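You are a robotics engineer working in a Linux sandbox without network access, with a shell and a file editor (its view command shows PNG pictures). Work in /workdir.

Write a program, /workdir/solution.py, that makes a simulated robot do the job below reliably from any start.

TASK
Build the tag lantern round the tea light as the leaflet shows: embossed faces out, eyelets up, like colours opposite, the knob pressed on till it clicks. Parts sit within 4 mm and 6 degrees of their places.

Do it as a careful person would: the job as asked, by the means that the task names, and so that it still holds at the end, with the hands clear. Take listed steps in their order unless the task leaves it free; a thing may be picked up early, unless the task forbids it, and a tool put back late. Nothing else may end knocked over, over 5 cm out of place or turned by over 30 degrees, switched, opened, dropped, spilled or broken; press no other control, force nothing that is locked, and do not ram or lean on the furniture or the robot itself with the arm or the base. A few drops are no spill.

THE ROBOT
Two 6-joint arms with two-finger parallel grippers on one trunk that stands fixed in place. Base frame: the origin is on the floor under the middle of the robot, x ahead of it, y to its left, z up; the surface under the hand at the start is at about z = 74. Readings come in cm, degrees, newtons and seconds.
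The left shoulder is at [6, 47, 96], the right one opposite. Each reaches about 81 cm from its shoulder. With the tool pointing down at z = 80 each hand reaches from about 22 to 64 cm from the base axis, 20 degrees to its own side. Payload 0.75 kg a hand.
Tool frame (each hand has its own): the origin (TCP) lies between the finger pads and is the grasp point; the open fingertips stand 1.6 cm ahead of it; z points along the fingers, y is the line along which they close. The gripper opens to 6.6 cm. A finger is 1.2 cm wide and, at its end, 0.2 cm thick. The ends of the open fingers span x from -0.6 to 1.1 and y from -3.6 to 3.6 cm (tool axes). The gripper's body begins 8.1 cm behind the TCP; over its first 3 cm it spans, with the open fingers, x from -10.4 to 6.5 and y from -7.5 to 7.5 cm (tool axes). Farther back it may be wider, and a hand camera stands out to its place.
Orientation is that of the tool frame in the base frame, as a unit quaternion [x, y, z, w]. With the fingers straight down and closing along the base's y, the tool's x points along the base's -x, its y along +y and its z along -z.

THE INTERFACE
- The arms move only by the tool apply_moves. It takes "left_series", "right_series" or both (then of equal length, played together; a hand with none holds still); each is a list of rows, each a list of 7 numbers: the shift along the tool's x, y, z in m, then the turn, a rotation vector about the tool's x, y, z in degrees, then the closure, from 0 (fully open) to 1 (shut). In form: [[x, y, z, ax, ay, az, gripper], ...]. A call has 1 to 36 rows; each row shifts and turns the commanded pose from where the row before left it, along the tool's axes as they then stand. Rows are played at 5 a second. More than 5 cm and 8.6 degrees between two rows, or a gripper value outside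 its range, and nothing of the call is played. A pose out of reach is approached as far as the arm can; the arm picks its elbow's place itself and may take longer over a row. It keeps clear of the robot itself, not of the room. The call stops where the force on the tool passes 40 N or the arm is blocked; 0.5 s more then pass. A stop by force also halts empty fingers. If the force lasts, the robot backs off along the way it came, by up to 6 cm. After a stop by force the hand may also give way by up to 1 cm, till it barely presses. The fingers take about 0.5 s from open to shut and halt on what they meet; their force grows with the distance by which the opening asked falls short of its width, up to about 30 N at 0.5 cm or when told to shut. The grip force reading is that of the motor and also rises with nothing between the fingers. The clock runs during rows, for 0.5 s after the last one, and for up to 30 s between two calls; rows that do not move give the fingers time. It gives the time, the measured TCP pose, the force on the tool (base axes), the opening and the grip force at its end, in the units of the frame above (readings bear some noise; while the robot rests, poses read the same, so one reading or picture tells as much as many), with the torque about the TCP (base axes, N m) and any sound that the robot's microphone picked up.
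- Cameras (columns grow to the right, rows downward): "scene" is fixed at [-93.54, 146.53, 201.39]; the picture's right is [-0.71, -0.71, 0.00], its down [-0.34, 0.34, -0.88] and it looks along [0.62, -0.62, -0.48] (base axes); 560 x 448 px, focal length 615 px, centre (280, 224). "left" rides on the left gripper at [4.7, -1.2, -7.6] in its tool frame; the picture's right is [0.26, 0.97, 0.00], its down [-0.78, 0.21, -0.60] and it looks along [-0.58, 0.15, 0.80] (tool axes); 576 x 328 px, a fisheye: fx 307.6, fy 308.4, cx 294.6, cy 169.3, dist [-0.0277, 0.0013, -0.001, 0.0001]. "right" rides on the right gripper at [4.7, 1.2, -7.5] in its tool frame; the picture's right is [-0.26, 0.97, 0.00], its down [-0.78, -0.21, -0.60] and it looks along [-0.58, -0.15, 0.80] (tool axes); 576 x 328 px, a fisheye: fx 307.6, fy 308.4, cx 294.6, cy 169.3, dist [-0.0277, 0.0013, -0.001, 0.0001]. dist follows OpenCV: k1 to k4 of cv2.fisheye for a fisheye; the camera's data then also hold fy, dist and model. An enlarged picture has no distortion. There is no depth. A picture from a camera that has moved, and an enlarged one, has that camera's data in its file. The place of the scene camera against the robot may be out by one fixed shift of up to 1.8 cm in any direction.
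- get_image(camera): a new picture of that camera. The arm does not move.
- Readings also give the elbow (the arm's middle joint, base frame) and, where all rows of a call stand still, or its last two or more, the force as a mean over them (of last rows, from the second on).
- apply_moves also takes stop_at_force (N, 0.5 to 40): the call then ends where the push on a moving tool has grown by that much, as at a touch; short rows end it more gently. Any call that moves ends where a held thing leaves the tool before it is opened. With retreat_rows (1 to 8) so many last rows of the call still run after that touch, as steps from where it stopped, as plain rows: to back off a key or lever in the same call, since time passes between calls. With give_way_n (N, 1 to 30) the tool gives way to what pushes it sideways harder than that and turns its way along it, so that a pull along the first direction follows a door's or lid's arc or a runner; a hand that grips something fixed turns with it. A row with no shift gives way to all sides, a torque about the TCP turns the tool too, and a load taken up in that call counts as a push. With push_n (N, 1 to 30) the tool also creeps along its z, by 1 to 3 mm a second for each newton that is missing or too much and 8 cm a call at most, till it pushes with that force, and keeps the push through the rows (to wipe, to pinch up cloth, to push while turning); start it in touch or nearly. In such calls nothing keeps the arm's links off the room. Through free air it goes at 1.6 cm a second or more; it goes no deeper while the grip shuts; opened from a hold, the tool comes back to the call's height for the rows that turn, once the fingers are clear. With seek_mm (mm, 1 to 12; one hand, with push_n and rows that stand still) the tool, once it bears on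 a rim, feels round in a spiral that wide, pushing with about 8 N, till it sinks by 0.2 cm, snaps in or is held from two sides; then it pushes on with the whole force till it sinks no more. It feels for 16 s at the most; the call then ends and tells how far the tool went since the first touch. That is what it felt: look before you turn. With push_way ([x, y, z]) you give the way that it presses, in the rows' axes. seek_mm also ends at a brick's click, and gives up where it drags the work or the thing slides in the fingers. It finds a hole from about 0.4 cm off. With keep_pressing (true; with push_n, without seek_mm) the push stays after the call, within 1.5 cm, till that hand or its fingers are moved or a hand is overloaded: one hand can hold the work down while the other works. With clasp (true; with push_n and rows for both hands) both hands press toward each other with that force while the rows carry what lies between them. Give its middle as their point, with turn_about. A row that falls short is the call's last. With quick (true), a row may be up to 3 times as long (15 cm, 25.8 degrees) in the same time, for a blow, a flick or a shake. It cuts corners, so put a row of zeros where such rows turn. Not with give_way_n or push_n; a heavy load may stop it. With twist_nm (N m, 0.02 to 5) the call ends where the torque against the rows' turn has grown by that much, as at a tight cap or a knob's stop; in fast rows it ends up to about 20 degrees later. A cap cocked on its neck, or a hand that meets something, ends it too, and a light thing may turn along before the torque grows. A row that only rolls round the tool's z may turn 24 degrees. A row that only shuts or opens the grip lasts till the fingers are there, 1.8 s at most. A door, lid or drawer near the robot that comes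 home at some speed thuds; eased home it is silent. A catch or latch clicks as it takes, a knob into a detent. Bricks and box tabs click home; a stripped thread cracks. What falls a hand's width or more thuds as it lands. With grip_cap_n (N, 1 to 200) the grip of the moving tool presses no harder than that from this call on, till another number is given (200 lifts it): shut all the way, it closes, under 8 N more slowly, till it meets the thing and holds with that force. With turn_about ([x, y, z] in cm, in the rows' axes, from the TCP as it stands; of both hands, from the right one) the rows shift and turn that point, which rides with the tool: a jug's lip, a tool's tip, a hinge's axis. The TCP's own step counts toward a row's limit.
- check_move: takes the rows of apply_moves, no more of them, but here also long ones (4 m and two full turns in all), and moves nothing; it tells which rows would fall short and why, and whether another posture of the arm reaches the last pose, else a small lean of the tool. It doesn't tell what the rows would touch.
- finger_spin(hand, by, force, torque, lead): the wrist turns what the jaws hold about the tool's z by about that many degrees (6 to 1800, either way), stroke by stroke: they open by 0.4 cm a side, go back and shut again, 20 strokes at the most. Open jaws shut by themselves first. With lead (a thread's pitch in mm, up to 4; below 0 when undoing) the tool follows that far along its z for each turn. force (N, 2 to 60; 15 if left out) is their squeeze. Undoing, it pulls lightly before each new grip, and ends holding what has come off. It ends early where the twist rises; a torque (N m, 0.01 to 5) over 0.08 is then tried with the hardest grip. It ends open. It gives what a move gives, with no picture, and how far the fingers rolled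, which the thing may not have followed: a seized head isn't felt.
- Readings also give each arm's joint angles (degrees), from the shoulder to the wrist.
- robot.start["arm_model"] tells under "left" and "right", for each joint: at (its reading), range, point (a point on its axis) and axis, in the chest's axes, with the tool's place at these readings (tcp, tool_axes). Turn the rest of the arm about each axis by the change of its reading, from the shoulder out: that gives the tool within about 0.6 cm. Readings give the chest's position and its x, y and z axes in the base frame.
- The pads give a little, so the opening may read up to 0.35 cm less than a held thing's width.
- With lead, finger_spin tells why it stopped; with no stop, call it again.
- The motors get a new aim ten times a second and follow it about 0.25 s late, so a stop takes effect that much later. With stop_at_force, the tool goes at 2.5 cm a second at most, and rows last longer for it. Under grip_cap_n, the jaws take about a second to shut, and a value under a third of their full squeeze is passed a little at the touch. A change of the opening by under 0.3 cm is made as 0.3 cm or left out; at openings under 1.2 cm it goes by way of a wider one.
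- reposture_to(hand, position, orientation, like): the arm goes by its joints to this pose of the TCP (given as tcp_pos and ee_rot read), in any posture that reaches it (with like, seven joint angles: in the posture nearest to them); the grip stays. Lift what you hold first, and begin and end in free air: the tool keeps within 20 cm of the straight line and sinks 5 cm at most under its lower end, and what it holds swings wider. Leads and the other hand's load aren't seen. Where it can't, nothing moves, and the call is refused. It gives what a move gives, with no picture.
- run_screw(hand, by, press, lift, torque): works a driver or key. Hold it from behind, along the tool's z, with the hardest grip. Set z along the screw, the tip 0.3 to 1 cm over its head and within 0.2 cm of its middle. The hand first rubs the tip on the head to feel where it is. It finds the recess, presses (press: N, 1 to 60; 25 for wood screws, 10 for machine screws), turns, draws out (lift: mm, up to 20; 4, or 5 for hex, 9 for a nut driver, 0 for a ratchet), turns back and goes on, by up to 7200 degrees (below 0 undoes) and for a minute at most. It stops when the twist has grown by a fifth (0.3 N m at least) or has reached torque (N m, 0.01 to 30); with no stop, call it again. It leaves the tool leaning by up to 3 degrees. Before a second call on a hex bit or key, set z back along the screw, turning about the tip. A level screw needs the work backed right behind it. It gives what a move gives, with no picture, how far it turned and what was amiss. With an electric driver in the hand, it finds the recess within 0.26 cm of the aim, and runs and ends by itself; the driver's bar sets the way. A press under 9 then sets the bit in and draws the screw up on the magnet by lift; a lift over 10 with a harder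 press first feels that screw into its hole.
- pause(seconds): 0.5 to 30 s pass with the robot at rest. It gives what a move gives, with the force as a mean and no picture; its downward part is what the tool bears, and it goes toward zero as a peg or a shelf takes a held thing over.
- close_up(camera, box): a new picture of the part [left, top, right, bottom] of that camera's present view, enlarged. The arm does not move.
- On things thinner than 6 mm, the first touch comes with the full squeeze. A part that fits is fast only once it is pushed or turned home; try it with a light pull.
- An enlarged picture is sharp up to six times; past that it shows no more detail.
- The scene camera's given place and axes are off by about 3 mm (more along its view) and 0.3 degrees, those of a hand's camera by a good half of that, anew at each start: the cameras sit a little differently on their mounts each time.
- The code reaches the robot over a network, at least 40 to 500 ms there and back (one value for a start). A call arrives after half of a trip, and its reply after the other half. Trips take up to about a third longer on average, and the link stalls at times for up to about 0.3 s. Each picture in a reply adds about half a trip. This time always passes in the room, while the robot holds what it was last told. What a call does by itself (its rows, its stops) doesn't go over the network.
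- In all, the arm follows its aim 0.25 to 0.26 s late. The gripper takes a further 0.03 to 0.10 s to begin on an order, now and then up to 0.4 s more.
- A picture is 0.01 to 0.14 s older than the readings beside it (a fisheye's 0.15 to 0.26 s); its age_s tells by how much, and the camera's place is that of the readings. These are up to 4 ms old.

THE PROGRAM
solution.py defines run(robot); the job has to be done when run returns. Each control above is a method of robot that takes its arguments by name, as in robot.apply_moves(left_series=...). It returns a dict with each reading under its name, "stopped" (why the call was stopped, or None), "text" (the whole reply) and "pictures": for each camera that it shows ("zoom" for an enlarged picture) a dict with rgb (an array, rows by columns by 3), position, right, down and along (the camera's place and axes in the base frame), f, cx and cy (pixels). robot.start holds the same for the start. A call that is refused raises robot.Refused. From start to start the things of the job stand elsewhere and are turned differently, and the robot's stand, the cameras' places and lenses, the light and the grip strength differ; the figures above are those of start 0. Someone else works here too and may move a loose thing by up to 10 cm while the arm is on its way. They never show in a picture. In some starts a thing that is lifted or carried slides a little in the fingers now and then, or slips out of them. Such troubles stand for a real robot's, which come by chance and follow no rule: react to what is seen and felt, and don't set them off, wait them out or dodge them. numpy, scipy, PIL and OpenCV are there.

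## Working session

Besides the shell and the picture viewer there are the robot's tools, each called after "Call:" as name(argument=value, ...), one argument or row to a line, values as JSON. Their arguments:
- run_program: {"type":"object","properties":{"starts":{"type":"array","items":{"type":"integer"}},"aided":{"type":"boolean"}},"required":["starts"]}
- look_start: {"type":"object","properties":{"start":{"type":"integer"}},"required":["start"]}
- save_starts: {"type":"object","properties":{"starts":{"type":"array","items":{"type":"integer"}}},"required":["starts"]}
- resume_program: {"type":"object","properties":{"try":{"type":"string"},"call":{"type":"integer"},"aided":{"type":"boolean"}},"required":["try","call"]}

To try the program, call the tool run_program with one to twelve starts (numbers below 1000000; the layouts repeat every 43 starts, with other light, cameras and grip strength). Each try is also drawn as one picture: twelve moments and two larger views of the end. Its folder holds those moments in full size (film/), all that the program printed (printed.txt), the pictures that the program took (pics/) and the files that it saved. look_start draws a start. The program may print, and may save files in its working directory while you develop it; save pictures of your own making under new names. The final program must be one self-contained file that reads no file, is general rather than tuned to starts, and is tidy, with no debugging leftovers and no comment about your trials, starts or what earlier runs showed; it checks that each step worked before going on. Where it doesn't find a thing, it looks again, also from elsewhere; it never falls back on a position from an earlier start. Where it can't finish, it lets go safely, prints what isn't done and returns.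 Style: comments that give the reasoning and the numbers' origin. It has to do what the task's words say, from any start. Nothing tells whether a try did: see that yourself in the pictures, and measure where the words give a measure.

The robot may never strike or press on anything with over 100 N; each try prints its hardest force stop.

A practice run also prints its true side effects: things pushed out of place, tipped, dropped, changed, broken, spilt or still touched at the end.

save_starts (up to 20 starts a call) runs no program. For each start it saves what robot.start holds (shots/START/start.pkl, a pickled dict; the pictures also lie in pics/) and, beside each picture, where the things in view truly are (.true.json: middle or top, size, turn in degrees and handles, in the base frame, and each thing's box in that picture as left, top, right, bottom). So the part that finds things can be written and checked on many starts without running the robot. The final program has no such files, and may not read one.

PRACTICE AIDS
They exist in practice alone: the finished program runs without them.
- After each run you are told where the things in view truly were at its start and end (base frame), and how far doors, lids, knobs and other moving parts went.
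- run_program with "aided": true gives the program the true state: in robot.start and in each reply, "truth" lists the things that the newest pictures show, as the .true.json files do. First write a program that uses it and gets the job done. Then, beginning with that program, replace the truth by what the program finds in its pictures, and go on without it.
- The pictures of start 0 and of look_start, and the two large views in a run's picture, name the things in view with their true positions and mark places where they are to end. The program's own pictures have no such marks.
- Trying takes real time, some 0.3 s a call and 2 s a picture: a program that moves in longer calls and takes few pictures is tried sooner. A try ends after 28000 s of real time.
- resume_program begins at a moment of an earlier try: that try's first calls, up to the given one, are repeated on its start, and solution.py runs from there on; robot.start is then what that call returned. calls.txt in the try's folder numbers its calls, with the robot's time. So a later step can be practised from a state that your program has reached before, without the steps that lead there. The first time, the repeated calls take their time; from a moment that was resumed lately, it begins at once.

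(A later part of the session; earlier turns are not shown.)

```bash
cd /workdir; cat src/p40_arm.py src/p50_cell.py
```

```text
# ======================================================================================
# The arms.
# ======================================================================================

class Kinematics:
    """The six real joints of robot.start["arm_model"] (its third one is a dummy)."""

    JOINTS = [0, 1, 3, 4, 5, 6]

    def __init__(self, model, chest):
        self.home = np.array(model["at"])[self.JOINTS]
        self.limits = np.array(model["range"])[self.JOINTS]
        self.points = apply(chest, np.array(model["point"])[self.JOINTS])
        self.axes = unit(np.array(model["axis"])[self.JOINTS]) @ chest[:3, :3].T
        self.tool = chest @ pose(model["tcp"], Rotation.from_matrix(np.array(model["tool_axes"]).T).as_matrix())

    def chain(self, joints):
        """The tool's pose, and a point on each joint's axis with that axis."""
        R, shift = np.eye(3), np.zeros(3)
        points, axes = np.empty((6, 3)), np.empty((6, 3))
        for i, angle in enumerate(joints - self.home):
            points[i], axes[i] = R @ self.points[i] + shift, R @ self.axes[i]
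            R = R @ turn(self.axes[i] * angle)
            shift = points[i] - R @ self.points[i]
        return pose(shift, R) @ self.tool, points, axes

    def forward(self, joints):
        return self.chain(joints)[0]

    def posture(self, T):
        """Rough joint angles for a pose, elbow up and wrist bent down; None if out of reach.

        By the arm model both links are 30.3 cm long, the upper one is set off by 11.3
        degrees, and the TCP lies 20 cm beyond the wrist."""
        wrist = T[:3, 3] - 20 * T[:3, 2] - self.points[1]
        far = np.linalg.norm(wrist)
        if far > 60.5:
            return None
        bend, slope = np.arccos(far / 60.6) / RAD, np.arccos(wrist[2] / far) / RAD
        R = turn([0, -slope - bend, 0]) @ turn([0, 0, -bearing(wrist)]) @ T[:3, :3]
        mirror = np.sign(self.axes[0, 2])  # the left arm counts its rolling joints the other way
        return np.array([mirror * bearing(wrist), slope - bend - 11.3, 2 * bend + 11.3,
                         mirror * bearing(R[:, 2]), tilt_of(R), mirror * bearing([-R[2, 0], R[2, 1]])])

    def solve(self, T, joints):
        """Joint angles for a pose, by damped Newton steps from `joints`; None if out of reach."""
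        for _ in range(30):
            now, points, axes = self.chain(joints)
            miss = np.r_[T[:3, 3] - now[:3, 3], cv2.Rodrigues(T[:3, :3] @ now[:3, :3].T)[0].ravel() / RAD]
            if np.abs(miss).max() < 2e-3:
                return joints
            J = np.vstack([RAD * np.cross(axes, now[:3, 3] - points).T, axes.T])
            step = J.T @ np.linalg.solve(J @ J.T + 1e-5 * np.eye(6), miss)
            joints = joints + step * min(1.0, 25 / np.abs(step).max())
        return None


def is_easy(joints):
    """Inside the joints' ranges, clear of a straight elbow or wrist, where the arm stalls or swings
    round, and with the elbow at most 8 cm farther out than the shoulder: a wall stands beside the table."""
    outward = -30 * np.sin(joints[0] * RAD) * np.sin(joints[1] * RAD)
    return outward < 8 and ((joints > [-170, -100, 24, -125, 14, -168]) & (joints < [170, 67, 165, 125, 122, 168])).all()


# How far a hand may truly be from its readings: at first, and once the offsets are known.
RAW_DOUBT = (1.2, 1.2, 0.8, 3.5, 3.5, 3.0)
HAND_DOUBT = (0.25, 0.25, 0.25, 0.5, 0.5, 0.7)
SOFTNESS = np.array([1, 1, 1, 3, 3, 3])  # of the joints, against each other: the wrist has the smaller motors


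class Link:
    """The robot, its latest readings, and whether it has heard something click home."""

    def __init__(self, robot):
        self.robot, self.readings, self.clicked = robot, robot.start, False

    def call(self, control, **arguments):
        reply = getattr(self.robot, control)(**arguments)
        if "time_s" in reply:
            self.readings = reply
        self.clicked |= any(line.startswith("heard") and ("snap" in line or "click" in line)
                            for line in reply["text"].splitlines())
        return reply


class Arm:
    """One arm, with what has been learnt about its errors.

    Three poses are kept apart: the commanded one, the one that the motors read (which
    trails the command by the joints' friction) and the true one (the readings plus fixed
    joint offsets, plus what the latest picture showed beyond them)."""

    def __init__(self, link, side):
        start = link.robot.start
        self.link, self.side = link, side
        chest = pose(start["chest position"], np.array(start["chest axes"]).T)
        self.kinematics = Kinematics(start["arm_model"][side], chest)
        self.shoulder = self.kinematics.points[1]
        self.command = self.read_pose()
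        self.closure = 0.0
        self.offsets = np.zeros(6)
        self.seen_error = np.eye(4)
        self.doubt = RAW_DOUBT
        # Per joint, command minus reading = sag + direction * friction; both are learnt.
        self.lag = np.c_[np.zeros(6), [0.35, 0.65, 0.2, 0.2, 0.1, 0.2]]
        self.lag_doubt = np.array([np.diag([0.2, 0.12]) ** 2] * 6)
        picture = start["pictures"][side]
        self.lens = {key: value for key, value in picture.items() if key != "rgb"}
        self.gain = white_balance(picture["rgb"], np.ones(3))
        self.mount = inverse(self.command) @ camera_pose(picture)
        # What is held rides on the pads; it can slide on them and pivot about the closing line.
        self.pads = Body(np.eye(4), doubt=(0.2, 0.12, 0.2, 0.8, 2.0, 1.0))
        self.held = None
        self.refresh()

    def refresh(self):
        """New bodies for the hand and its camera; earlier pictures keep theirs."""
        self.hand = Body(self.pose(), make_hand(round(self.reading("opening"), 1)), doubt=self.doubt, name=self.side)
        self.camera = Body(self.mount, parent=self.hand)
        self.pads.parent = self.hand

    def hold(self, part, grip):
        """The fingers have shut on a part; `grip` is the tool's pose in the part's frame."""
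        self.pads.T = np.eye(4)
        part.T, part.parent, self.held = inverse(grip), self.pads, part

    def carrying(self, T):
        """The tool's pose that brings the held part to pose T."""
        return T @ inverse(self.pads.T @ self.held.T)

    def reading(self, name):
        return self.link.readings[f"{self.side}_{name}"]

    def read_pose(self):
        return pose(self.reading("tcp_pos"), Rotation.from_quat(self.reading("ee_rot")).as_matrix())

    def joints(self):
        """The motors' angles; the pose reading gives them more finely than their own readings."""
        rough = np.array(self.reading("joint angles"))[Kinematics.JOINTS]
        fine = self.kinematics.solve(self.read_pose(), rough)
        return rough if fine is None or np.abs(fine - rough).max() > 3 else fine

    def pose(self, joints=None):
        return self.seen_error @ self.kinematics.forward((self.joints() if joints is None else joints) + self.offsets)

    def posture(self, T):
        """Rough motor angles for a true pose, or None where the arm would move badly."""
        joints = self.kinematics.posture(T)
        return joints - self.offsets if joints is not None and is_easy(joints - self.offsets) else None

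    def bodies(self, joints=None, opening=None):
        """The hand, the forearm and what is held, as (shape, pose), here or at other joint angles."""
        T, points, axes = self.kinematics.chain((self.joints() if joints is None else joints) + self.offsets)
        T = self.seen_error @ T
        forearm = pose(points[2], np.c_[np.cross(axes[2], axes[3]), axes[2], axes[3]])
        hand = self.hand.shape if opening is None else make_hand(opening)
        return [(hand, T), (FOREARM, forearm)] + ([(self.held.shape, T @ self.pads.T @ self.held.T)] if self.held else [])

    def correct(self, T):
        """A picture has shown that the tool is truly at T."""
        self.seen_error = T @ inverse(self.pose()) @ self.seen_error

    def solve(self, T, near=None):
        near = self.joints() if near is None else near
        joints = self.kinematics.solve(inverse(self.seen_error) @ T, near + self.offsets)
        return None if joints is None else joints - self.offsets

    def reach(self, T, near=None):
        joints = self.solve(T, near)
        if joints is None:
            raise Trouble(f"the {self.side} arm can't reach {np.round(T[:3, 3])}")
        return joints

    def rows_through(self, path):
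        """Rows that lead the command through these joint angles, one row for each."""
        rows = []
        for joints in path:
            T = self.kinematics.forward(joints)
            step = inverse(self.command) @ T
            parts = int(max(np.linalg.norm(step[:3, 3]) / 4.9, np.linalg.norm(turn_of(step)) / 8.5)) + 1
            spin = turn_of(step) / parts
            for k in range(parts):
                rows.append([*(turn(-k * spin) @ step[:3, 3] / parts / 100), *spin, self.closure])
            self.command = T
        return rows

    def play(self, rows, **options):
        for first in range(0, len(rows), 36):
            series = [[float(value) for value in row] for row in rows[first:first + 36]]
            reply = self.link.call("apply_moves", **{f"{self.side}_series": series}, **options)
            if reply["stopped"]:
                self.lose_command()
                break
        self.refresh()
        if "left the tool" in (reply["stopped"] or ""):
            raise Slipped("it slipped out of the fingers")
        return reply

    def lose_command(self):
        """After a stop or a felt move the command lies somewhere near the reading."""
        self.command = self.read_pose()
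        self.lag[:, 0] = 0
        self.lag_doubt[:, 0, 0] += 0.5 ** 2

    def follow(self, path, free=True, **options):
        """Moves through joint angles, each joint's command leading by its friction.

        `free` says that nothing is touched, so the lag at the end tells of the joints alone."""
        first = self.joints()
        before, way, aims = first, np.zeros(6), []
        for joints in path:
            # Under 0.06 degrees (0.5 mm) a joint is better left resting in its dead band.
            step = joints - before
            way = np.where(np.abs(step) > 0.06, np.sign(step), way)
            before = np.where(np.abs(step) > 0.06, joints, before)
            aims.append(joints + self.lag[:, 0] + 0.9 * way * self.lag[:, 1])
        reply = self.play(self.rows_through(aims + aims[-1:]), **options)
        if free:
            miss = difference(self.pose(), self.pose(path[-1]))
            if reply["stopped"] or np.linalg.norm(miss[:3]) > 2.5 or np.linalg.norm(miss[3:]) > 6:
                self.lose_command()
                raise Trouble(f"the {self.side} arm was held up on its way ({reply['stopped']})")
            self.learn_lag(aims[-1], way, first)
        return reply

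    def learn_lag(self, aim, way, first):
        """One Kalman step for each joint that has moved the way it was led."""
        now = self.joints()
        travelled = np.abs(now - first).sum()
        for i, noise in enumerate((0.06, 0.08, 0.08, 0.4, 0.2, 0.4)):
            P = self.lag_doubt[i] + np.diag([1e-3, 1e-4]) * (0.2 + travelled / 5)
            if way[i]:
                h = np.array([1.0, way[i]])
                gain = P @ h / (h @ P @ h + noise ** 2)
                self.lag[i] += gain * (aim[i] - now[i] - h @ self.lag[i])
                self.lag[i, 1] = np.clip(self.lag[i, 1], 0, 1.2)
                P = P - np.outer(gain, h @ P)
            self.lag_doubt[i] = P

    def line(self, *poses, step=2.0, **options):
        """Moves the true tool along straight lines, `step` cm (or thrice as many degrees) a row."""
        path, joints, here = [], self.joints(), self.pose()
        for T in poses:
            way = difference(T, here)
            count = int(max(np.linalg.norm(way[:3]) / step, np.linalg.norm(way[3:]) / (3 * step))) + 1
            for part in np.arange(1, count + 1) / count:
                joints = self.reach(between(here, T, part), joints)
                path.append(joints)
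            here = T
        return self.follow(path, **options)

    def settle(self, T, within=0.04, tries=8, point=(0, 0, 0)):
        """Repeats a short move until that point of the tool is `within` so many cm of its aim."""
        for _ in range(tries):
            if np.abs(apply(self.pose(), point) - apply(T, point)).max() < within:
                break
            self.line(T)

    def dipped(self, joints, point, z):
        """These joint angles with the shoulder alone turned until a point of the tool is at height z."""
        for _ in range(3):
            T, points, axes = self.kinematics.chain(joints + self.offsets)
            at = apply(self.seen_error @ T, point)
            joints = joints + np.eye(6)[1] * (z - at[2]) / (RAD * np.cross(axes[1], at - points[1])[2])
        return joints

    def bear_down(self, joints, depth):
        """Commands the tool `depth` cm below where it is held up at these joint angles. Each joint is
        wound up in proportion to its lever, so the push is straight down though the arm is springy."""
        T, points, axes = self.kinematics.chain(joints + self.offsets)
        levers = RAD * np.cross(axes, T[:3, 3] - points)[:, 2]
        wind = -levers * SOFTNESS
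        aim = joints + self.lag[:, 0] + wind * depth / -(wind @ levers)
        return self.play(self.rows_through([aim, aim]))

    def grip(self, opening, **options):
        """Opens or shuts the fingers to that many cm, and tells what they then read."""
        self.closure = float(np.clip(1 - opening / 6.55, 0, 1))
        self.play([[0] * 6 + [self.closure]] * 2, **options)
        return self.reading("opening")


class Trouble(Exception):
    """A step can't be done."""


class Slipped(Trouble):
    """What was held has fallen."""


class Lost(Trouble):
    """A part isn't where it was thought to be."""

    def __init__(self, part):
        super().__init__(f"the {part.name} isn't where it should be")
        self.part = part


def camera_pose(picture):
    axes = np.array([picture["right"], picture["down"], picture["along"]]).T
    return pose(picture["position"], Rotation.from_matrix(axes).as_matrix())


# ======================================================================================
# The cell: both arms among the things, free paths, and looking.
# ======================================================================================

def strain(joints):
    """0 for an easy posture; about 1 for a stretched elbow or a straight or twisted wrist."""
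    return (ramp(joints[2], 50, 24) ** 2 + ramp(joints[4], 35, 14) ** 2 + ramp(joints[4], 105, 122) ** 2
            + 0.5 * (joints[3] / 90) ** 2 + (joints[5] / 165) ** 4)


class Cell:
    def __init__(self, robot):
        self.link = Link(robot)
        self.left, self.right = Arm(self.link, "left"), Arm(self.link, "right")
        table, stand = ((15, 100), (-75, 75), (60, TABLE_Z)), ((-25, 20), (-65, 65), (60, 86))
        wall = (-25, 100), (-75, -62), (60, 140)
        self.furniture = [Body(np.eye(4), make_blocks(box)) for box in (table, stand, wall)]
        self.things = []

    def other(self, arm):
        return self.right if arm is self.left else self.left

    def obstacles(self, arm, ignore=()):
        """All that this arm must keep clear of, as (shape, pose)."""
        standing = [body for body in self.furniture + self.things if body not in ignore and not (
            body.rides_on(self.left.hand) or body.rides_on(self.right.hand))]
        return [(body.shape, body.world) for body in standing]

    def room(self, mine, obstacles, enough=0.0):
        """The least gap between two sets of (shape, pose); it stops short once under `enough`."""
        least = 6.0
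        for shape, T in mine:
            for other, U in obstacles:
                least = min(least, gap_between(shape, T, other, U))
                if least < enough:
                    return least
        return least

    def choose(self, arm, options, obstacles, margin=0.2):
        """The best of several plans, each (cost, [(tool pose, opening), ...], *whatever is to be returned).

        Strained postures and narrow gaps add to the cost."""
        postures, gaps, ranked = {}, {}, []
        for cost, stations, *rest in options:
            keys = [((np.round(T, 3) + 0.0).tobytes(), opening) for T, opening in stations]
            for key, (T, _) in zip(keys, stations):
                if key not in postures:
                    postures[key] = arm.posture(T)
                if postures[key] is None:
                    break
            else:
                ranked.append((cost + max(strain(postures[key]) for key in keys), keys, stations, rest))
        best, best_cost = None, np.inf
        for cost, keys, stations, rest in sorted(ranked, key=lambda plan: plan[0]):
            if cost >= best_cost:
                break
            for key, (T, opening) in zip(keys, stations):
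                if key not in gaps:
                    gaps[key] = self.room([(make_hand(opening), T), arm.bodies(postures[key])[1]], obstacles, margin)
                if gaps[key] < margin:
                    break
            else:
                cost += sum(0.6 * ramp(gaps[key], margin + 1.0, margin) ** 2 for key in keys)
                if cost < best_cost:
                    best, best_cost = rest, cost
        return best

    def travel(self, arm, T, margin=1.5):
        """Goes to a pose by the joints, over whatever stands between."""
        arm.seen_error = np.eye(4)
        first, last = arm.joints(), arm.posture(T)
        last = None if last is None else arm.solve(T, last)
        if last is None:
            raise Trouble(f"the {arm.side} arm can't reach {np.round(T[:3, 3])}")
        obstacles = self.obstacles(arm) + self.other(arm).bodies()
        ends = [(arm.pose(joints)[:3, 3], self.room(arm.bodies(joints), obstacles, -9) - 0.15) for joints in (first, last)]

        if ends[1][1] < -0.3:
            raise Trouble(f"there is no room for the {arm.side} hand at {np.round(T[:3, 3])}")

        def is_free(a, b):
            path = pace([a, b])
            for joints in path[len(path) // 2:] + path[:len(path) // 2]:
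                mine = arm.bodies(joints)
                if is_easy(a) and is_easy(b) and not is_easy(joints):
                    return False
                # Within 5 cm of either end the gap may be as narrow as it is there.
                need = min(margin, *(gap + 0.3 * max(0, np.linalg.norm(mine[0][1][:3, 3] - at) - 5) for at, gap in ends))
                if self.room(mine, obstacles, need) < need:
                    return False
            return True

        if is_free(first, last):
            return arm.follow(pace([first, last]))
        # Routes grow from both ends until two of them meet: first up, then back along the fingers, then anyhow.
        routes, random = ([[first]], [[last]]), np.random.default_rng(0)
        for attempt in range(240):
            own, others = routes[attempt % 2], routes[1 - attempt % 2]
            stage = attempt // 2
            route = own[-1] if stage < 6 else own[random.integers(len(own))]
            here = arm.pose(route[-1])
            step = -5 * here[:3, 2] if stage % 2 else 6 * UP
            if stage >= 6:
                step, here = step + random.normal(size=3) * 5, here @ pose(R=turn(random.normal(size=3) * 12))
            via = arm.solve(shifted(here, step), route[-1])
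            if via is not None and is_easy(via) and is_free(route[-1], via):
                own.append(route + [via])
                for far in others[::-1][:4]:
                    if is_free(via, far[-1]):
                        route = own[-1] + far[::-1]
                        return arm.follow(pace(route[::-1] if attempt % 2 else route))
        raise Trouble(f"the {arm.side} arm has no free way to {np.round(T[:3, 3])}")

    def picture(self, arm, points=None, pad=0.6):
        """An enlarged picture of these points and `pad` cm round them, or the camera's whole view."""
        blockers = [arm.hand, self.other(arm).hand] + self.things
        if points is None:
            picture = self.link.call("get_image", camera=arm.side)["pictures"][arm.side]
            gain = white_balance(picture["rgb"], arm.gain)
            arm.gain = 0.7 * arm.gain + 0.3 * gain  # exposure changes with the view; enlarged pictures get the mean
            return View(picture, arm.camera, blockers, gain)
        local = apply(inverse(arm.camera.world), points)
        pixels = project(arm.lens, local)
        pad *= arm.lens["f"] / np.linalg.norm(local, axis=1).min()
        low, high = np.maximum(pixels.min(0) - pad, 0), np.minimum(pixels.max(0) + pad, HAND_PICTURE)
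        half = np.minimum(max(48, (high - low).max() / 2), HAND_PICTURE / 2)  # 96 pixels make a sixfold zoom
        middle = np.clip((low + high) / 2, half, HAND_PICTURE - half)
        box = [int(value) for value in (*(middle - half), *(middle + half))]
        return View(self.link.call("close_up", camera=arm.side, box=box)["pictures"]["zoom"], arm.camera, blockers, arm.gain)

    def viewpoint(self, arm, points, distance, slant, azimuth=None, extra=(), sight=None):
        """A free pose from which the camera sees the points, from about `distance` cm away,
        `slant` degrees off the vertical and, if given, looking toward one of the `azimuth` directions.

        `extra` lists further obstacles; `sight` what may hide the points, if not the obstacles."""
        middle = points.mean(0)
        obstacles = self.obstacles(arm) + self.other(arm).bodies() + list(extra)
        radial = bearing(middle - arm.shoulder)
        ranked = []
        for toward, lean, roll, up, far in itertools.product(
                range(-75, 76, 15), (0, 15, 30, 45, 60), (0, -45, 45, -90, 90), (15, 3), (1, 1.2, 1.45, 1.75)):
            T = tool((0, 0, 0), radial + toward, lean, roll)
            way = T[:3, :3] @ arm.mount[:3, :3] @ [0, -np.sin(up * RAD), np.cos(up * RAD)]
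            cost = ((np.arccos(-way[2]) / RAD - slant) / 15) ** 2 + 3 * (far - 1) + abs(roll) / 300 + 0.2 * (up < 10)
            if azimuth is not None:
                cost += (np.abs(wrap(bearing(way) - np.array(azimuth))).min() / 20) ** 2
            if cost < 6:
                eye = middle - way * distance * far
                T[:3, 3] = eye - T[:3, :3] @ arm.mount[:3, 3]
                joints = arm.posture(T)
                if joints is not None:
                    ranked.append((cost + strain(joints), joints, T, eye))
        best, best_cost = None, np.inf
        for cost, joints, T, eye in sorted(ranked, key=lambda option: option[0]):
            if cost >= best_cost:
                break
            mine = arm.bodies(joints)
            cost += 8 * (1 - in_sight(eye, points, (obstacles if sight is None else sight) + mine).mean())
            if cost < best_cost and self.room(mine, obstacles, 2.5) >= 2.5:
                best, best_cost = T, cost
        if best is None:
            raise Trouble(f"the {arm.side} hand finds no place to look from")
        return best


def pace(route):
    """Joint angles along a route, one set for a row; each leg starts and ends gently."""
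    path = []
    for a, b in zip(route, route[1:]):
        # About 3 cm or 7 degrees of the tool's motion make the longest step.
        length = np.abs((b - a) / [3, 3, 4, 7, 7, 7]).max()
        count = int(1.4 * length) + 2 if length > 0 else 0
        path += [a + (b - a) * (1 - np.cos(np.pi * k / count)) / 2 for k in range(1, count + 1)]
    return path or [route[-1]]


HAND_PICTURE = np.array([576, 328])
```

```bash
cd /workdir; cat src/p55_survey.py
```

```text
# ======================================================================================
# The survey: the arms' offsets, and where the parts lie.
# ======================================================================================

GRID_STEP = 0.5
GRID = np.stack(np.meshgrid(np.arange(24, 68, GRID_STEP), np.arange(-62, 54, GRID_STEP), indexing="ij"), -1)


def patches(views, test, width, heights, known=()):
    """A map of the table: how much each place looks like a patch of that colour and width."""
    total, count = np.zeros((2, GRID[..., 0].size))
    for view, z in itertools.product(views, heights):
        points = np.c_[GRID.reshape(-1, 2), np.full(len(total), z)]
        seen = view.sees(points, known)
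        if seen.any():
            total[seen] += test(view.colours(view.project(points[seen])))
            count[seen] += 1
    share = (total / (count + 0.3 * len(heights))).reshape(GRID.shape[:2])
    inner, outer = (cv2.blur(share, (2 * int(size / GRID_STEP / 2) + 1,) * 2) for size in (0.8 * width, width + 5))
    return inner - outer


def peaks(score, count, least=0.1):
    """The best places on a map, 4 cm or more apart."""
    score, found = score.copy(), []
    while len(found) < count and score.max() > least:
        found.append(GRID[np.unravel_index(score.argmax(), score.shape)])
        score[np.linalg.norm(GRID - found[-1], axis=-1) < 4] = 0
    return found


def board_pose(score, places):
    """The pose of a board that puts all its places on high spots of a map."""
    best = -np.inf, None
    for yaw in range(-30, 31, 2):
        steps = np.round(np.array(places) @ turn([0, 0, yaw])[:2, :2].T / GRID_STEP).astype(int)
        total = sum(np.roll(np.sqrt(score.clip(0)), -step, (0, 1)) for step in steps)
        if total.max() > best[0]:
            best = total.max(), upright([*GRID[np.unravel_index(total.argmax(), total.shape)], BOARD_Z], yaw)
    return best[1]


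def axis_turns(tilts, apart):
    """Turns that tilt the z axis by these angles, in directions about `apart` degrees from each other."""
    return [turn(tilt * heading(way)) for tilt in tilts
            for way in np.linspace(0, 360, max(1, round(360 * np.sin(tilt * RAD) / apart)), endpoint=False)]


# How a loose part shows from afar (colour, width, height), and how it may lie: the height of its
# origin over the ground and the doubt of that, the turns to try and the doubt of the tilt round each.
Look = collections.namedtuple("Look", "test width height origin depth turns tilt")
QUARTER = [turn([0, 0, yaw]) for yaw in range(0, 90, 15)]
LOOKS = {FOOT: Look(is_dark_wood, 10, 76.0, FOOT_HEIGHT, 1.2, QUARTER, 3),
         FRAME: Look(is_dark_wood, 9, 76.3, 0.7, 0.6, QUARTER, 6),
         ROOF: Look(is_red_copper, 8, 76.5, 1.3, 0.6, QUARTER, 7),
         TEA_LIGHT: Look(is_cream, 3.8, 76.0, 0.2, 0.4, axis_turns((0, 20), 20), 7),
         KNOB: Look(is_jet, 2, 75.6, 1.05, 0.25, axis_turns(range(0, 181, 30), 30), 10)}
ENOUGH_SUPPORT = 0.55


class Survey(Cell):
    def __init__(self, robot):
        super().__init__(robot)
        self.foot, self.tea_light = Body(np.eye(4), FOOT, name="foot"), Body(np.eye(4), TEA_LIGHT, name="tea light")
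        self.frame, self.roof = Body(np.eye(4), FRAME, name="frame"), Body(np.eye(4), ROOF, name="roof")
        self.knob = Body(np.eye(4), KNOB, name="knob")
        self.posts, self.tags = [], []

    def survey(self):
        # Until the parts are known, the hands keep above all that may stand on the table.
        unknown = Body(np.eye(4), make_blocks(((25, 70), (-55, 45), (70, 90)), ((63, 90), (-30, 30), (70, 102))))
        self.furniture.append(unknown)
        self.calibrate()
        left, right = self.overlook(self.left), self.overlook(self.right)
        self.posts = self.find_board(self.left, left, POST_BOARD, POST_PLACES, {POST: is_jet})
        self.tags = self.find_board(self.right, right, TAG_BOARD, TAG_PLACES, {PINK_TAG: is_pink, TEAL_TAG: is_teal})
        # The leaflet leans back from about 19 cm behind the tag board's middle; the table begins 20 cm before it.
        x = self.tags[0].parent.at[0]
        leaflet = np.vstack([box_corners((x + front, x + 45), (-60, 30), (z,)) for front, z in ((17, 74), (23, 101))])
        self.furniture.append(Body(np.eye(4), Shape().solid(leaflet, edges=False)))
        self.furniture.remove(unknown)
        self.table_front = x - 19
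        self.find(self.left, self.frame, left)
        self.find(self.left, self.tea_light, left)
        self.find(self.right, self.roof, right)

    def park(self, arm):
        side = np.sign(arm.shoulder[1])
        self.travel(arm, tool([32, 40 * side, 105], -20 * side))

    def calibrate(self):
        """Each joint truly stands some degrees off its reading. Both hands look at the foot from
        three sides; the offsets are those under which it is one foot, lying flat on the table."""
        for _ in range(3):
            sightings = []
            for arm in (self.left, self.right):
                arm.offsets, arm.doubt = np.zeros(6), RAW_DOUBT
            for arm in (self.left, self.right):
                self.park(self.other(arm))
                for slant, swing in ((35, 0), (50, 25), (40, -25)):
                    self.sight_foot(arm, slant, swing, bool(sightings))
                    sightings.append((arm, arm.joints(), inverse(self.foot.T) @ arm.hand.world))
                    misfit = self.solve_offsets(sightings)
            # If the foot was moved meanwhile, the sightings don't agree.
            if misfit < 4:
                self.left.doubt = self.right.doubt = HAND_DOUBT
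                self.things.append(self.foot)
                return
        raise Trouble("the arms' offsets could not be measured")

    def sight_foot(self, arm, slant, swing, known):
        """Lays the foot on a picture, with the hand taken to be where it is believed."""
        spots = [self.foot.at] * known + [np.array([x, y, 76.0]) for x, y in ((46, -3), (42, 8), (42, -14), (55, -3))]
        for spot in spots:
            points = spot + square_stack((6, 0))
            self.travel(arm, self.viewpoint(arm, points, 30, slant, [bearing(spot - arm.shoulder) + swing], sight=[]), 3)
            look = LOOKS[FOOT]
            score = patches([self.overview(arm)], look.test, look.width, [look.height])
            for place in peaks(score * (np.abs(GRID[..., 1]) < 22), 2):
                if self.examine(arm, self.foot, place)[0] > ENOUGH_SUPPORT:
                    return
        raise Lost(self.foot)

    def solve_offsets(self, sightings):
        """Fits the offsets and the foot's place; returns the largest misfit, in units of the usual one."""
        def foot_at(x):
            return upright([x[12], x[13], TABLE_Z + FOOT_HEIGHT], x[14])

        def misfits(x):
            found = []
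            for arm, joints, from_foot in sightings:
                hand = arm.kinematics.forward(joints + (x[:6] if arm is self.left else x[6:12]))
                quarter = 90 * np.round((yaw_of(hand @ inverse(from_foot)) - x[14]) / 90)
                found.append(difference(hand, foot_at(x) @ upright((0, 0, 0), quarter) @ from_foot))
            return np.r_[(np.array(found) / [0.2, 0.2, 0.3, 0.3, 0.3, 0.3]).ravel(), x[:12] / 4]

        fit = least_squares(misfits, np.r_[self.left.offsets, self.right.offsets, self.foot.at[:2], yaw_of(self.foot.T)])
        self.left.offsets, self.right.offsets, self.foot.T = fit.x[:6], fit.x[6:12], foot_at(fit.x)
        return np.abs(fit.fun).max()

    def overview(self, arm):
        """The camera's whole view; the hands count as a little larger than they are, lest they pass for parts."""
        view = self.picture(arm)
        own = Body(arm.hand.T, make_hand(round(arm.reading("opening"), 1), 0.3))
        view.blockers = [own] + [Body(T, shape) for shape, T in self.other(arm).bodies()]
        return view

    def overlook(self, arm, again=0):
        """Three views of the arm's half of the table; each time `again`, from other places."""
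        side, views = np.sign(arm.shoulder[1]), []
        self.park(self.other(arm))
        for y, swing in ((13, 0), (27, 0), (41, -15)) if again % 2 == 0 else ((8, -25), (22, 20), (46, -30)):
            x = 34 + 6 * again
            self.travel(arm, tool((x, y * side, 101), swing * side, -12 + 8 * again * (abs(y) < 15)), 3)
            views.append(self.overview(arm))
        return views

    def find_board(self, arm, views, shape, places, kinds):
        """Finds a board by the four parts that stand on it, and returns those."""
        for again in range(1, 4):
            maps = {kind: patches(views, test, 2, (78, 80.5, 83)) for kind, test in kinds.items()}
            board = Body(board_pose(sum(maps.values()), places), shape, doubt=(0.7, 0.7, 0.02, 0.05, 0.05, 3), name="board")
            parts = []
            for x, y in places:
                near = np.linalg.norm(GRID - apply(board.T, [x, y, 0])[:2], axis=-1) < 1.5
                kind = max(maps, key=lambda kind: maps[kind][near].sum())
                parts.append(Body(upright((x, y, 0), 180), kind, board, name="post" if kind is POST else "tag"))
            self.things += [board] + parts
            points = np.vstack([apply(part.world, part.shape.corners) for part in parts])
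            self.park(self.other(arm))
            self.travel(arm, self.viewpoint(arm, points, 34, 45, [yaw_of(board.T)], sight=[]), 3)
            fit = Fit([self.picture(arm, points, 2)], parts, [board]).search().run()
            if min(fit.support(part)[0] for part in parts) > 0.25:
                return parts
            del self.things[-5:]
            views = self.overlook(arm, again % 3)
        raise Trouble(f"the {parts[0].name}s are nowhere to be seen")

    def ground(self, place):
        """The height of the table or board at a place."""
        boards = [body for body in self.things if body.name == "board"]
        on_board = any(np.abs(apply(inverse(board.T), [*place[:2], 0])[:2]).max() < 13 for board in boards)
        return BOARD_Z if on_board else TABLE_Z

    def examine(self, arm, part, place):
        """Lays a part, turned every way it may lie, on an enlarged picture of a place."""
        look = LOOKS[part.shape]
        half = 0.6 * look.width
        view = self.picture(arm, np.r_[place, look.height] + square_stack((half, -1), (half, 2)), 1.5)
        part.parent = None
        return self.try_turns([view], part, [*place, self.ground(place) + look.origin]), view

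    def try_turns(self, views, part, at):
        look, tries = LOOKS[part.shape], []
        part.doubt = np.array([0.7, 0.7, look.depth, look.tilt, look.tilt, 6])
        for R in look.turns:
            part.T = pose(at, R)
            share, count = Fit(views, [part], [part]).search().search(0.4).polish((5, 3)).support()
            tries.append((share * ramp(count, 10, 40), part.T))
        share, part.T = max(tries, key=lambda tried: tried[0])
        return share

    def find(self, arm, part, views=None):
        """Finds a loose part: first its colour from afar, then its edges from two sides."""
        look = LOOKS[part.shape]
        if part in self.things:
            self.things.remove(part)
        for again in range(3):
            views = views if views and not again else self.overlook(arm, again)
            score = patches(views, look.test, look.width, [look.height], self.things)
            if part is not self.foot:
                score[np.linalg.norm(GRID - self.foot.at[:2], axis=-1) < 6] = 0
            for place in peaks(score, 3):
                if self.inspect(arm, part, place):
                    self.things.append(part)
                    return
        raise Trouble(f"the {part.name} is nowhere to be seen")

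    def inspect(self, arm, part, place):
        look = LOOKS[part.shape]
        points = np.r_[place, look.height] + square_stack((0.4 * look.width, 0))
        radial, sight = bearing(points[0] - arm.shoulder), [(body.shape, body.world) for body in self.things]
        self.park(self.other(arm))
        # The part may reach 7 cm above the table, and so may others that are yet to be found.
        low = [(make_blocks(((20, 70), (-62, 50), (70, 81))), np.eye(4))]
        distance = 15 + look.width
        self.travel(arm, self.viewpoint(arm, points, distance, 35, [radial + 25], low, sight), 3)
        share, first = self.examine(arm, part, place)
        if share < 0.8 * ENOUGH_SUPPORT:
            return False
        self.travel(arm, self.viewpoint(arm, points, distance, 55, [radial - 25], low, sight), 3)
        second = self.picture(arm, apply(part.world, part.shape.corners), 1.5)
        Fit([second], [part], [arm.hand]).search(1.5).search(0.4)
        self.try_turns([first, second], part, part.at)
        fit = Fit([first, second], [part], [part, first.camera.parent, arm.hand]).search(0.3).polish()
        return fit.support()[0] > ENOUGH_SUPPORT
```

```bash
cd /workdir; cat src/p60_job.py
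```

```text
# ======================================================================================
# Grips and seats. A grip is the tool's pose in the part's frame.
# ======================================================================================

def tips(at, toward, lean, roll=0.0):
    """The tool's pose with the fingers' ends, 1.6 cm beyond the TCP, at a point."""
    return tool(at, toward, lean, roll) @ pose([0, 0, -1.6])


def low_tips(at, toward, lean):
    """The same for the fingers' lower corners, 0.6 cm beside their middles."""
    return tips(at + 0.6 * np.sin(lean * RAD) * UP, toward, lean)


def foot_grips():
    """One finger in the recess, the other against a side or, if need be, a corner."""
    for side, lean, way in itertools.product(range(0, 360, 45), (0, 15, 30, 40), (90, -90)):
        outside = 5.0 if side % 90 == 0 else 7.0
        middle = heading(side) * (outside + 1.9) / 2 - (RECESS_DEPTH - 0.05) * UP
        yield (lean / 40) ** 2 + (side % 90 > 0), low_tips(middle, side + way, lean), outside - 1.9


def tea_light_grips():
    for toward, lean in itertools.product(range(0, 360, 20), (0, 15, 30, 45)):
        yield abs(lean - 15) / 40, low_tips(1.05 * UP, toward, lean), 3.8


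def post_grips():
    """The more the hand leans, the lower it must grip for its camera to see the post's lower end."""
    for toward, (lean, height) in itertools.product(range(0, 360, 90), ((10, 8.5), (20, 6.2), (30, 4.7), (40, 3.7))):
        yield abs(lean - 20) / 40, tool(height * UP, toward, lean), 1.6


def tag_grips():
    """By the faces, near the top, so that the fingers end between the posts."""
    for toward, lean, roll in itertools.product((90, -90), (0, 10, 20, 30), (0, 180)):
        if lean or not roll:
            yield lean / 30, tips((TAG_HEIGHT - 2.3) * UP + heading(toward) * lean / 40, toward, lean, roll), 0.2


def frame_grips():
    """Across one of the four bars."""
    for side, lean, way in itertools.product(range(0, 360, 90), (0, 15, 30, 40), (90, -90)):
        middle = 3.35 * heading(side) + heading(side + way) * lean / 60 + 0.25 * UP
        yield abs(lean - 15) / 50, low_tips(middle, side + way, lean), 2.3


def roof_grips():
    """By the cupola."""
    for toward, lean in itertools.product(range(0, 360, 90), (0, 10, 20, 30, 40)):
        yield lean / 50, low_tips(2.2 * UP, toward, lean), 2.85


def knob_grips(leans=(0, 10, 20, 30)):
    """Across the ball, square to its axis; the fingers end 0.5 cm past its middle."""
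    for toward, lean in itertools.product(range(0, 360, 30), leans):
        yield abs(wrap(lean, 180)) / 30, tips(0.2 * UP, toward, lean) @ pose([0, 0, 0.5]), 2.0


def resting(shape, R, spot):
    """The pose of a shape that is turned by R and lies on the ground with its middle over a spot."""
    middle, corners = R @ (shape.low + shape.high) / 2, shape.corners @ R.T
    return pose(spot - np.r_[middle[:2], corners[:, 2].min()], R)


# For laying a part down anew: its grips, and the tilts at which it may be let go, with their costs.
TURNING = {KNOB: (lambda: ((0, *rest) for _, *rest in knob_grips(range(-170, 181, 10))), {0: 0, 10: 0.5, 90: 5, 100: 5.5})}


def entering(seat, low, height, inset=0.0, tilt=0.0):
    """A part's pose on the way to its seat. Its point `low` is `height` above its place and drawn
    `inset` toward the middle, and the part is tilted so that this point goes in first."""
    outward = np.sign(low) * [1, 1, 0]
    return seat @ pose(low - inset * outward + height * UP, turn(np.cross(UP, outward) * tilt)) @ pose(-low)


def spun(T, step):
    return [T @ upright((0, 0, 0), yaw) for yaw in range(0, 360, step)]


def in_view(arm, points):
    local = apply(inverse(arm.camera.world), points)
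    pixels = project(arm.lens, local)
    return points[(local[:, 2] > 1) & ((pixels > 6) & (pixels < HAND_PICTURE - 6)).all(1)]


def outline(*bodies):
    return np.vstack([apply(body.world, body.shape.dots) for body in bodies])


def open_for(width):
    """Fingers that come at a part leave it 0.9 cm on either side."""
    return round(min(width + 1.8, 6.5), 1)


def stand_off(part, grip, opening):
    """How far behind a grip the open fingers are well clear of the part, though 1 cm out."""
    hand = make_hand(opening)
    return next((back for back in (6, 8, 10) if gap_between(hand, grip @ pose([0, 0, -back]), part.shape, np.eye(4)) > 1.6), 11)


# ======================================================================================
# Handling: taking a part, measuring it over its seat, letting go.
# ======================================================================================

class Hands(Survey):
    def __init__(self, robot):
        super().__init__(robot)
        self.built, self.seats = [self.foot], {}

    @property
    def landmarks(self):
        """What gives the lantern's place best: tags mirror their surroundings, and hide the tea light."""
        return [body for body in self.built if body.shape in (FOOT, POST, FRAME, ROOF)]

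    def plan(self, arm, part, grips, seats, rise):
        """The grip, its width and the seat that suit best, or None. `seats` gives (cost, pose)
        pairs for a grip, and the part must come from `rise` above its seat."""
        obstacles = self.obstacles(arm, [part])

        def options():
            for cost, grip, width in [(0, inverse(arm.pads.T @ part.T), arm.reading("opening"))] if arm.held else grips:
                T, opening, shut = part.world @ grip, open_for(width), round(width, 1)
                taking = [] if arm.held else [(T, opening), (shifted(T, 4 * UP), shut),
                                              (T @ pose([0, 0, -stand_off(part, grip, opening)]), opening)]
                if taking and (T[2, 2] > -0.3 or not self.choose(arm, [(0, taking, True)], obstacles)):
                    continue
                for more, seat in seats(grip):
                    T, loose = seat @ grip, round(min(width + 1.2, 6.5), 1)
                    if T[2, 2] < -0.3:
                        leaving = [(T, loose), (T @ pose([0, 0, -5]), loose), (shifted(T, rise * UP), shut)]
                        yield cost + more, taking + leaving, grip, width, seat

        return self.choose(arm, options(), obstacles)

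    def take(self, arm, part, grip, width):
        """Comes at a part along the fingers, looking twice on the way, and shuts them on it."""
        arm.grip(open_for(width))
        far = stand_off(part, grip, open_for(width))
        # A tag hardly shows edge-on, so the first look at it is from before its face.
        aside = 4.0 * part.world[:3, 0] * (part.name == "tag")
        self.travel(arm, shifted(part.world @ grip @ pose([0, 0, -far]), aside))
        on_board = part.parent is not None and part.parent.name == "board"
        views, free = [], [part, part.parent] if on_board else [part]
        part.doubt = np.array([0.05, 0.05, 0.02, 0.7, 0.7, 1.5] if on_board else [0.3, 0.3, 0.15, 2, 2, 3])
        for way, enough in (((far, far - 3.5), 0.35), ((0,), 0.2)):
            for view in views:  # so short a move is read to about 0.5 mm, which joins the views
                view.camera.parent.attach(arm.hand)
                view.camera.parent.doubt = np.array([0.05, 0.05, 0.05, 0.2, 0.2, 0.2])
            views.append(self.picture(arm, in_view(arm, outline(part)), 1.2))
            fit = Fit(views, [part], free + [view.camera.parent for view in views])
            fit.run() if len(views) == 1 else fit.search(0.3).polish()
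            if Fit(views[-1:], [part], free).support()[0] < enough:
                raise Lost(part)
            arm.correct(arm.hand.T)
            arm.line(*[part.world @ grip @ pose([0, 0, -back]) for back in way])
        arm.settle(part.world @ grip, 0.1)
        if not width - 0.5 < arm.grip(0) < width + 0.35:
            raise Lost(part)
        arm.hold(part, grip)

    def lift(self, arm):
        """Straight up, until the part is clear of its holder, in which it may rub."""
        part, obstacles = arm.held, self.obstacles(arm)
        rise = next((up for up in range(3, 14) if self.room([(part.shape, shifted(part.world, up * UP))], obstacles) > 0.5), 4)
        arm.line(shifted(arm.pose(), rise * UP), step=0.8, free=False)
        arm.line(shifted(arm.pose(), UP))

    def let_go(self, arm, parent=None):
        part, arm.held = arm.held, None
        part.attach(parent)
        arm.grip(min(arm.reading("opening") + 1.3, 6.5))
        arm.line(arm.pose() @ pose([0, 0, -5]), step=1.0)

    def back_off(self, arm):
        """Out of whatever the hand was doing: upward with what it holds, else back along the open fingers."""
        if not arm.held:
            arm.grip(min(arm.reading("opening") + 1.5, 6.5))
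        arm.line(shifted(arm.pose(), 3 * UP) if arm.held else arm.pose() @ pose([0, 0, -4]), step=1.0, free=False)

    def spare_spots(self, arm, part):
        """Flat and free places to lay a part down, near it and at the arm's easiest reach."""
        radius = np.linalg.norm(part.shape.high - part.shape.low) / 2
        disc = Shape().solid(round_stack((radius + 1, 0.3), (radius + 1, 3), sides=12), edges=False)
        obstacles, spots = self.obstacles(arm, [part]), []
        for x, y in itertools.product(np.arange(self.table_front + radius + 4, 60, 4), range(-50, 46, 4)):
            heights = {self.ground(point) for point in circle(radius + 1, 0, (x, y), 8)}
            spot = np.array([x, y, max(heights)])
            if len(heights) == 1 and self.room([(disc, pose(spot))], obstacles, 0.1) > 0.1:
                spots.append(spot)
        return sorted(spots, key=lambda spot: np.linalg.norm(spot - part.at) / 3
                      + abs(np.linalg.norm((spot - arm.shoulder)[:2]) - 42))[:6]

    def turn_over(self, arm, part):
        """Lays a part down so that it is easier to take: upright if it will stand so, else
        lying with its lower end away from the shoulder, since the hand leans best that way."""
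        grips, tilts = TURNING[part.shape]
        if part.shape is KNOB:  # it is round, so any grip whose closing line is level will do
            part.T = pose(part.at, turn([0, 0, bearing(part.T[:3, 2])]) @ turn([0, tilt_of(part.T), 0]))
        spots = self.spare_spots(arm, part)

        def seats(grip):
            level = turn([0, 0, 90 - bearing(grip[:3, 1])])
            for spot, yaw, (tilt, cost), way in itertools.product(spots, range(0, 360, 30), tilts.items(), (1, -1)):
                R = turn([0, 0, yaw]) @ turn([0, way * tilt, 0]) @ level
                astray = abs(wrap(bearing(-R[:, 2]) - bearing(spot - arm.shoulder))) * (tilt > 45)
                yield cost + astray / 20, resting(part.shape, R, spot)

        plan = self.plan(arm, part, grips(), seats, 3)
        if plan is None:
            raise Trouble(f"no grip on the {part.name} is free and within reach")
        grip, width, seat = plan
        if not arm.held:
            self.take(arm, part, grip, width)
            self.lift(arm)
        self.travel(arm, arm.carrying(shifted(seat, 3 * UP)))
        arm.line(arm.carrying(shifted(seat, -0.25 * UP)), step=0.5, free=False)
        self.let_go(arm)
        self.things.remove(part)
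        if self.inspect(arm, part, part.at[:2]):
            self.things.append(part)

    def pictures(self, arm, focus):
        """Two enlarged pictures: the focus with what surrounds it, and the focus alone."""
        wide = outline(*self.built, *[arm.held for arm in (self.left, self.right) if arm.held])
        wide = np.vstack([focus, wide[np.linalg.norm(wide - focus.mean(0), axis=1) < 9]])
        return [self.picture(arm, points) for points in (in_view(arm, wide), in_view(arm, focus)) if len(points) > 1]

    def watch(self, arm, focus, slant, azimuths, stations, clear):
        """Sends the other hand to look at the focus, out of the way of this one's `stations`."""
        other = self.other(arm)
        extra = [body for T in stations for body in arm.bodies(arm.reach(T))]
        sight = [(body.shape, body.world) for body in self.things if body not in clear] + arm.bodies()[:2]
        self.travel(other, self.viewpoint(other, focus, 20, slant, azimuths, extra, sight))

    def side_views(self, other, focus):
        """Pictures by the watching hand, laid on the lantern, which a touch may have shifted a little."""
        views, foot = self.pictures(other, focus), self.foot
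        foot.doubt = np.array([0.3, 0.3, 0, 0, 0, 1.2])
        free = [foot, other.hand] + [body for body in (self.frame, self.roof) if body in self.built]
        start, tries = [body.T for body in free], []
        for scale in (1.3, 3, 0.7, 5):
            Fit(views, self.landmarks, free[:2]).search(scale).run()
            tries.append((Fit(views, self.landmarks, free).polish().support()[0], [body.T for body in free]))
            put(free, start)
            if tries[-1][0] > 0.65:
                break
        share, poses = max(tries, key=lambda tried: tried[0])
        if share < 0.45:
            raise Lost(foot)
        put(free, poses)
        other.correct(other.hand.T)
        return views

    def measure(self, arm, base, focus, pushed=False):
        """Finds the held part against the `base` that is to take it, in the pictures of both hands.

        Posts stand all but straight, unless the part may have `pushed` them aside."""
        held, other, loose = arm.held, self.other(arm), [body for body in base if body is not self.foot]
        put(self.seats, self.seats.values())
        side, own = self.side_views(other, focus), self.pictures(arm, focus)
        views, both = own + side, self.landmarks + [held]
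        start = arm.hand.T, arm.pads.T
        for scale in (1, 3):  # the wider search is for a part that has slid in the fingers
            arm.hand.T, arm.pads.T = start
            Fit(own, [held], [arm.pads]).search(scale).search(0.3).polish()
            Fit(views, both, [arm.hand]).search(1.6).search(0.4)
            Fit(views, [held], [arm.pads]).search(0.7 * scale).polish()
            for body in loose:
                if pushed or body.shape is not POST:
                    Fit(views, [body], [body]).search(3 if pushed else 2).search(1).polish()
            fit = Fit(views, both, [arm.pads, arm.hand, other.hand] + loose).polish((6, 4, 3, 3))
            if fit.support(held)[0] > 0.45:
                arm.correct(arm.hand.T)
                return fit
        arm.hand.T, arm.pads.T = start
        raise Lost(held)

    def line_up(self, arm, goal, points, within):
        """Hovers 3 mm over a pose of the held part, so that a dip of the shoulder alone would bring
        its `points` there `within` so many cm along its x and y. Elbow and wrist stick and then jump
        by 1 or 2 mm: it takes some tries, and while the part goes in they had better rest."""
        grip, middle = arm.pads.T @ arm.held.T, points.mean(0)
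        z, point = apply(goal, middle)[2], apply(grip, middle)
        aim = arm.dipped(arm.reach(arm.carrying(goal)), point, z + 0.3)
        rested = False
        for attempt in range(24):
            joints = arm.joints()
            miss = apply(inverse(goal) @ arm.pose(arm.dipped(joints, point, z)) @ grip, points) - points
            high_enough = 0.1 < apply(arm.pose(), point)[2] - z < 0.6
            good = high_enough and (np.abs(miss[:, :2]) < np.add(within, 0.003 * attempt)).all()
            if good and rested:
                break
            rested = good
            arm.follow([joints if good else np.r_[aim[0], joints[1], aim[2:]] if high_enough else aim])

    def dip(self, arm, depth):
        """Lowers the held part by the shoulder alone."""
        point = (arm.pads.T @ arm.held.T)[:3, 3]
        joints = arm.joints()
        arm.follow([arm.dipped(joints, point, arm.held.at[2] - depth * part) for part in (0.25, 0.5, 0.75, 1)], free=False)
```

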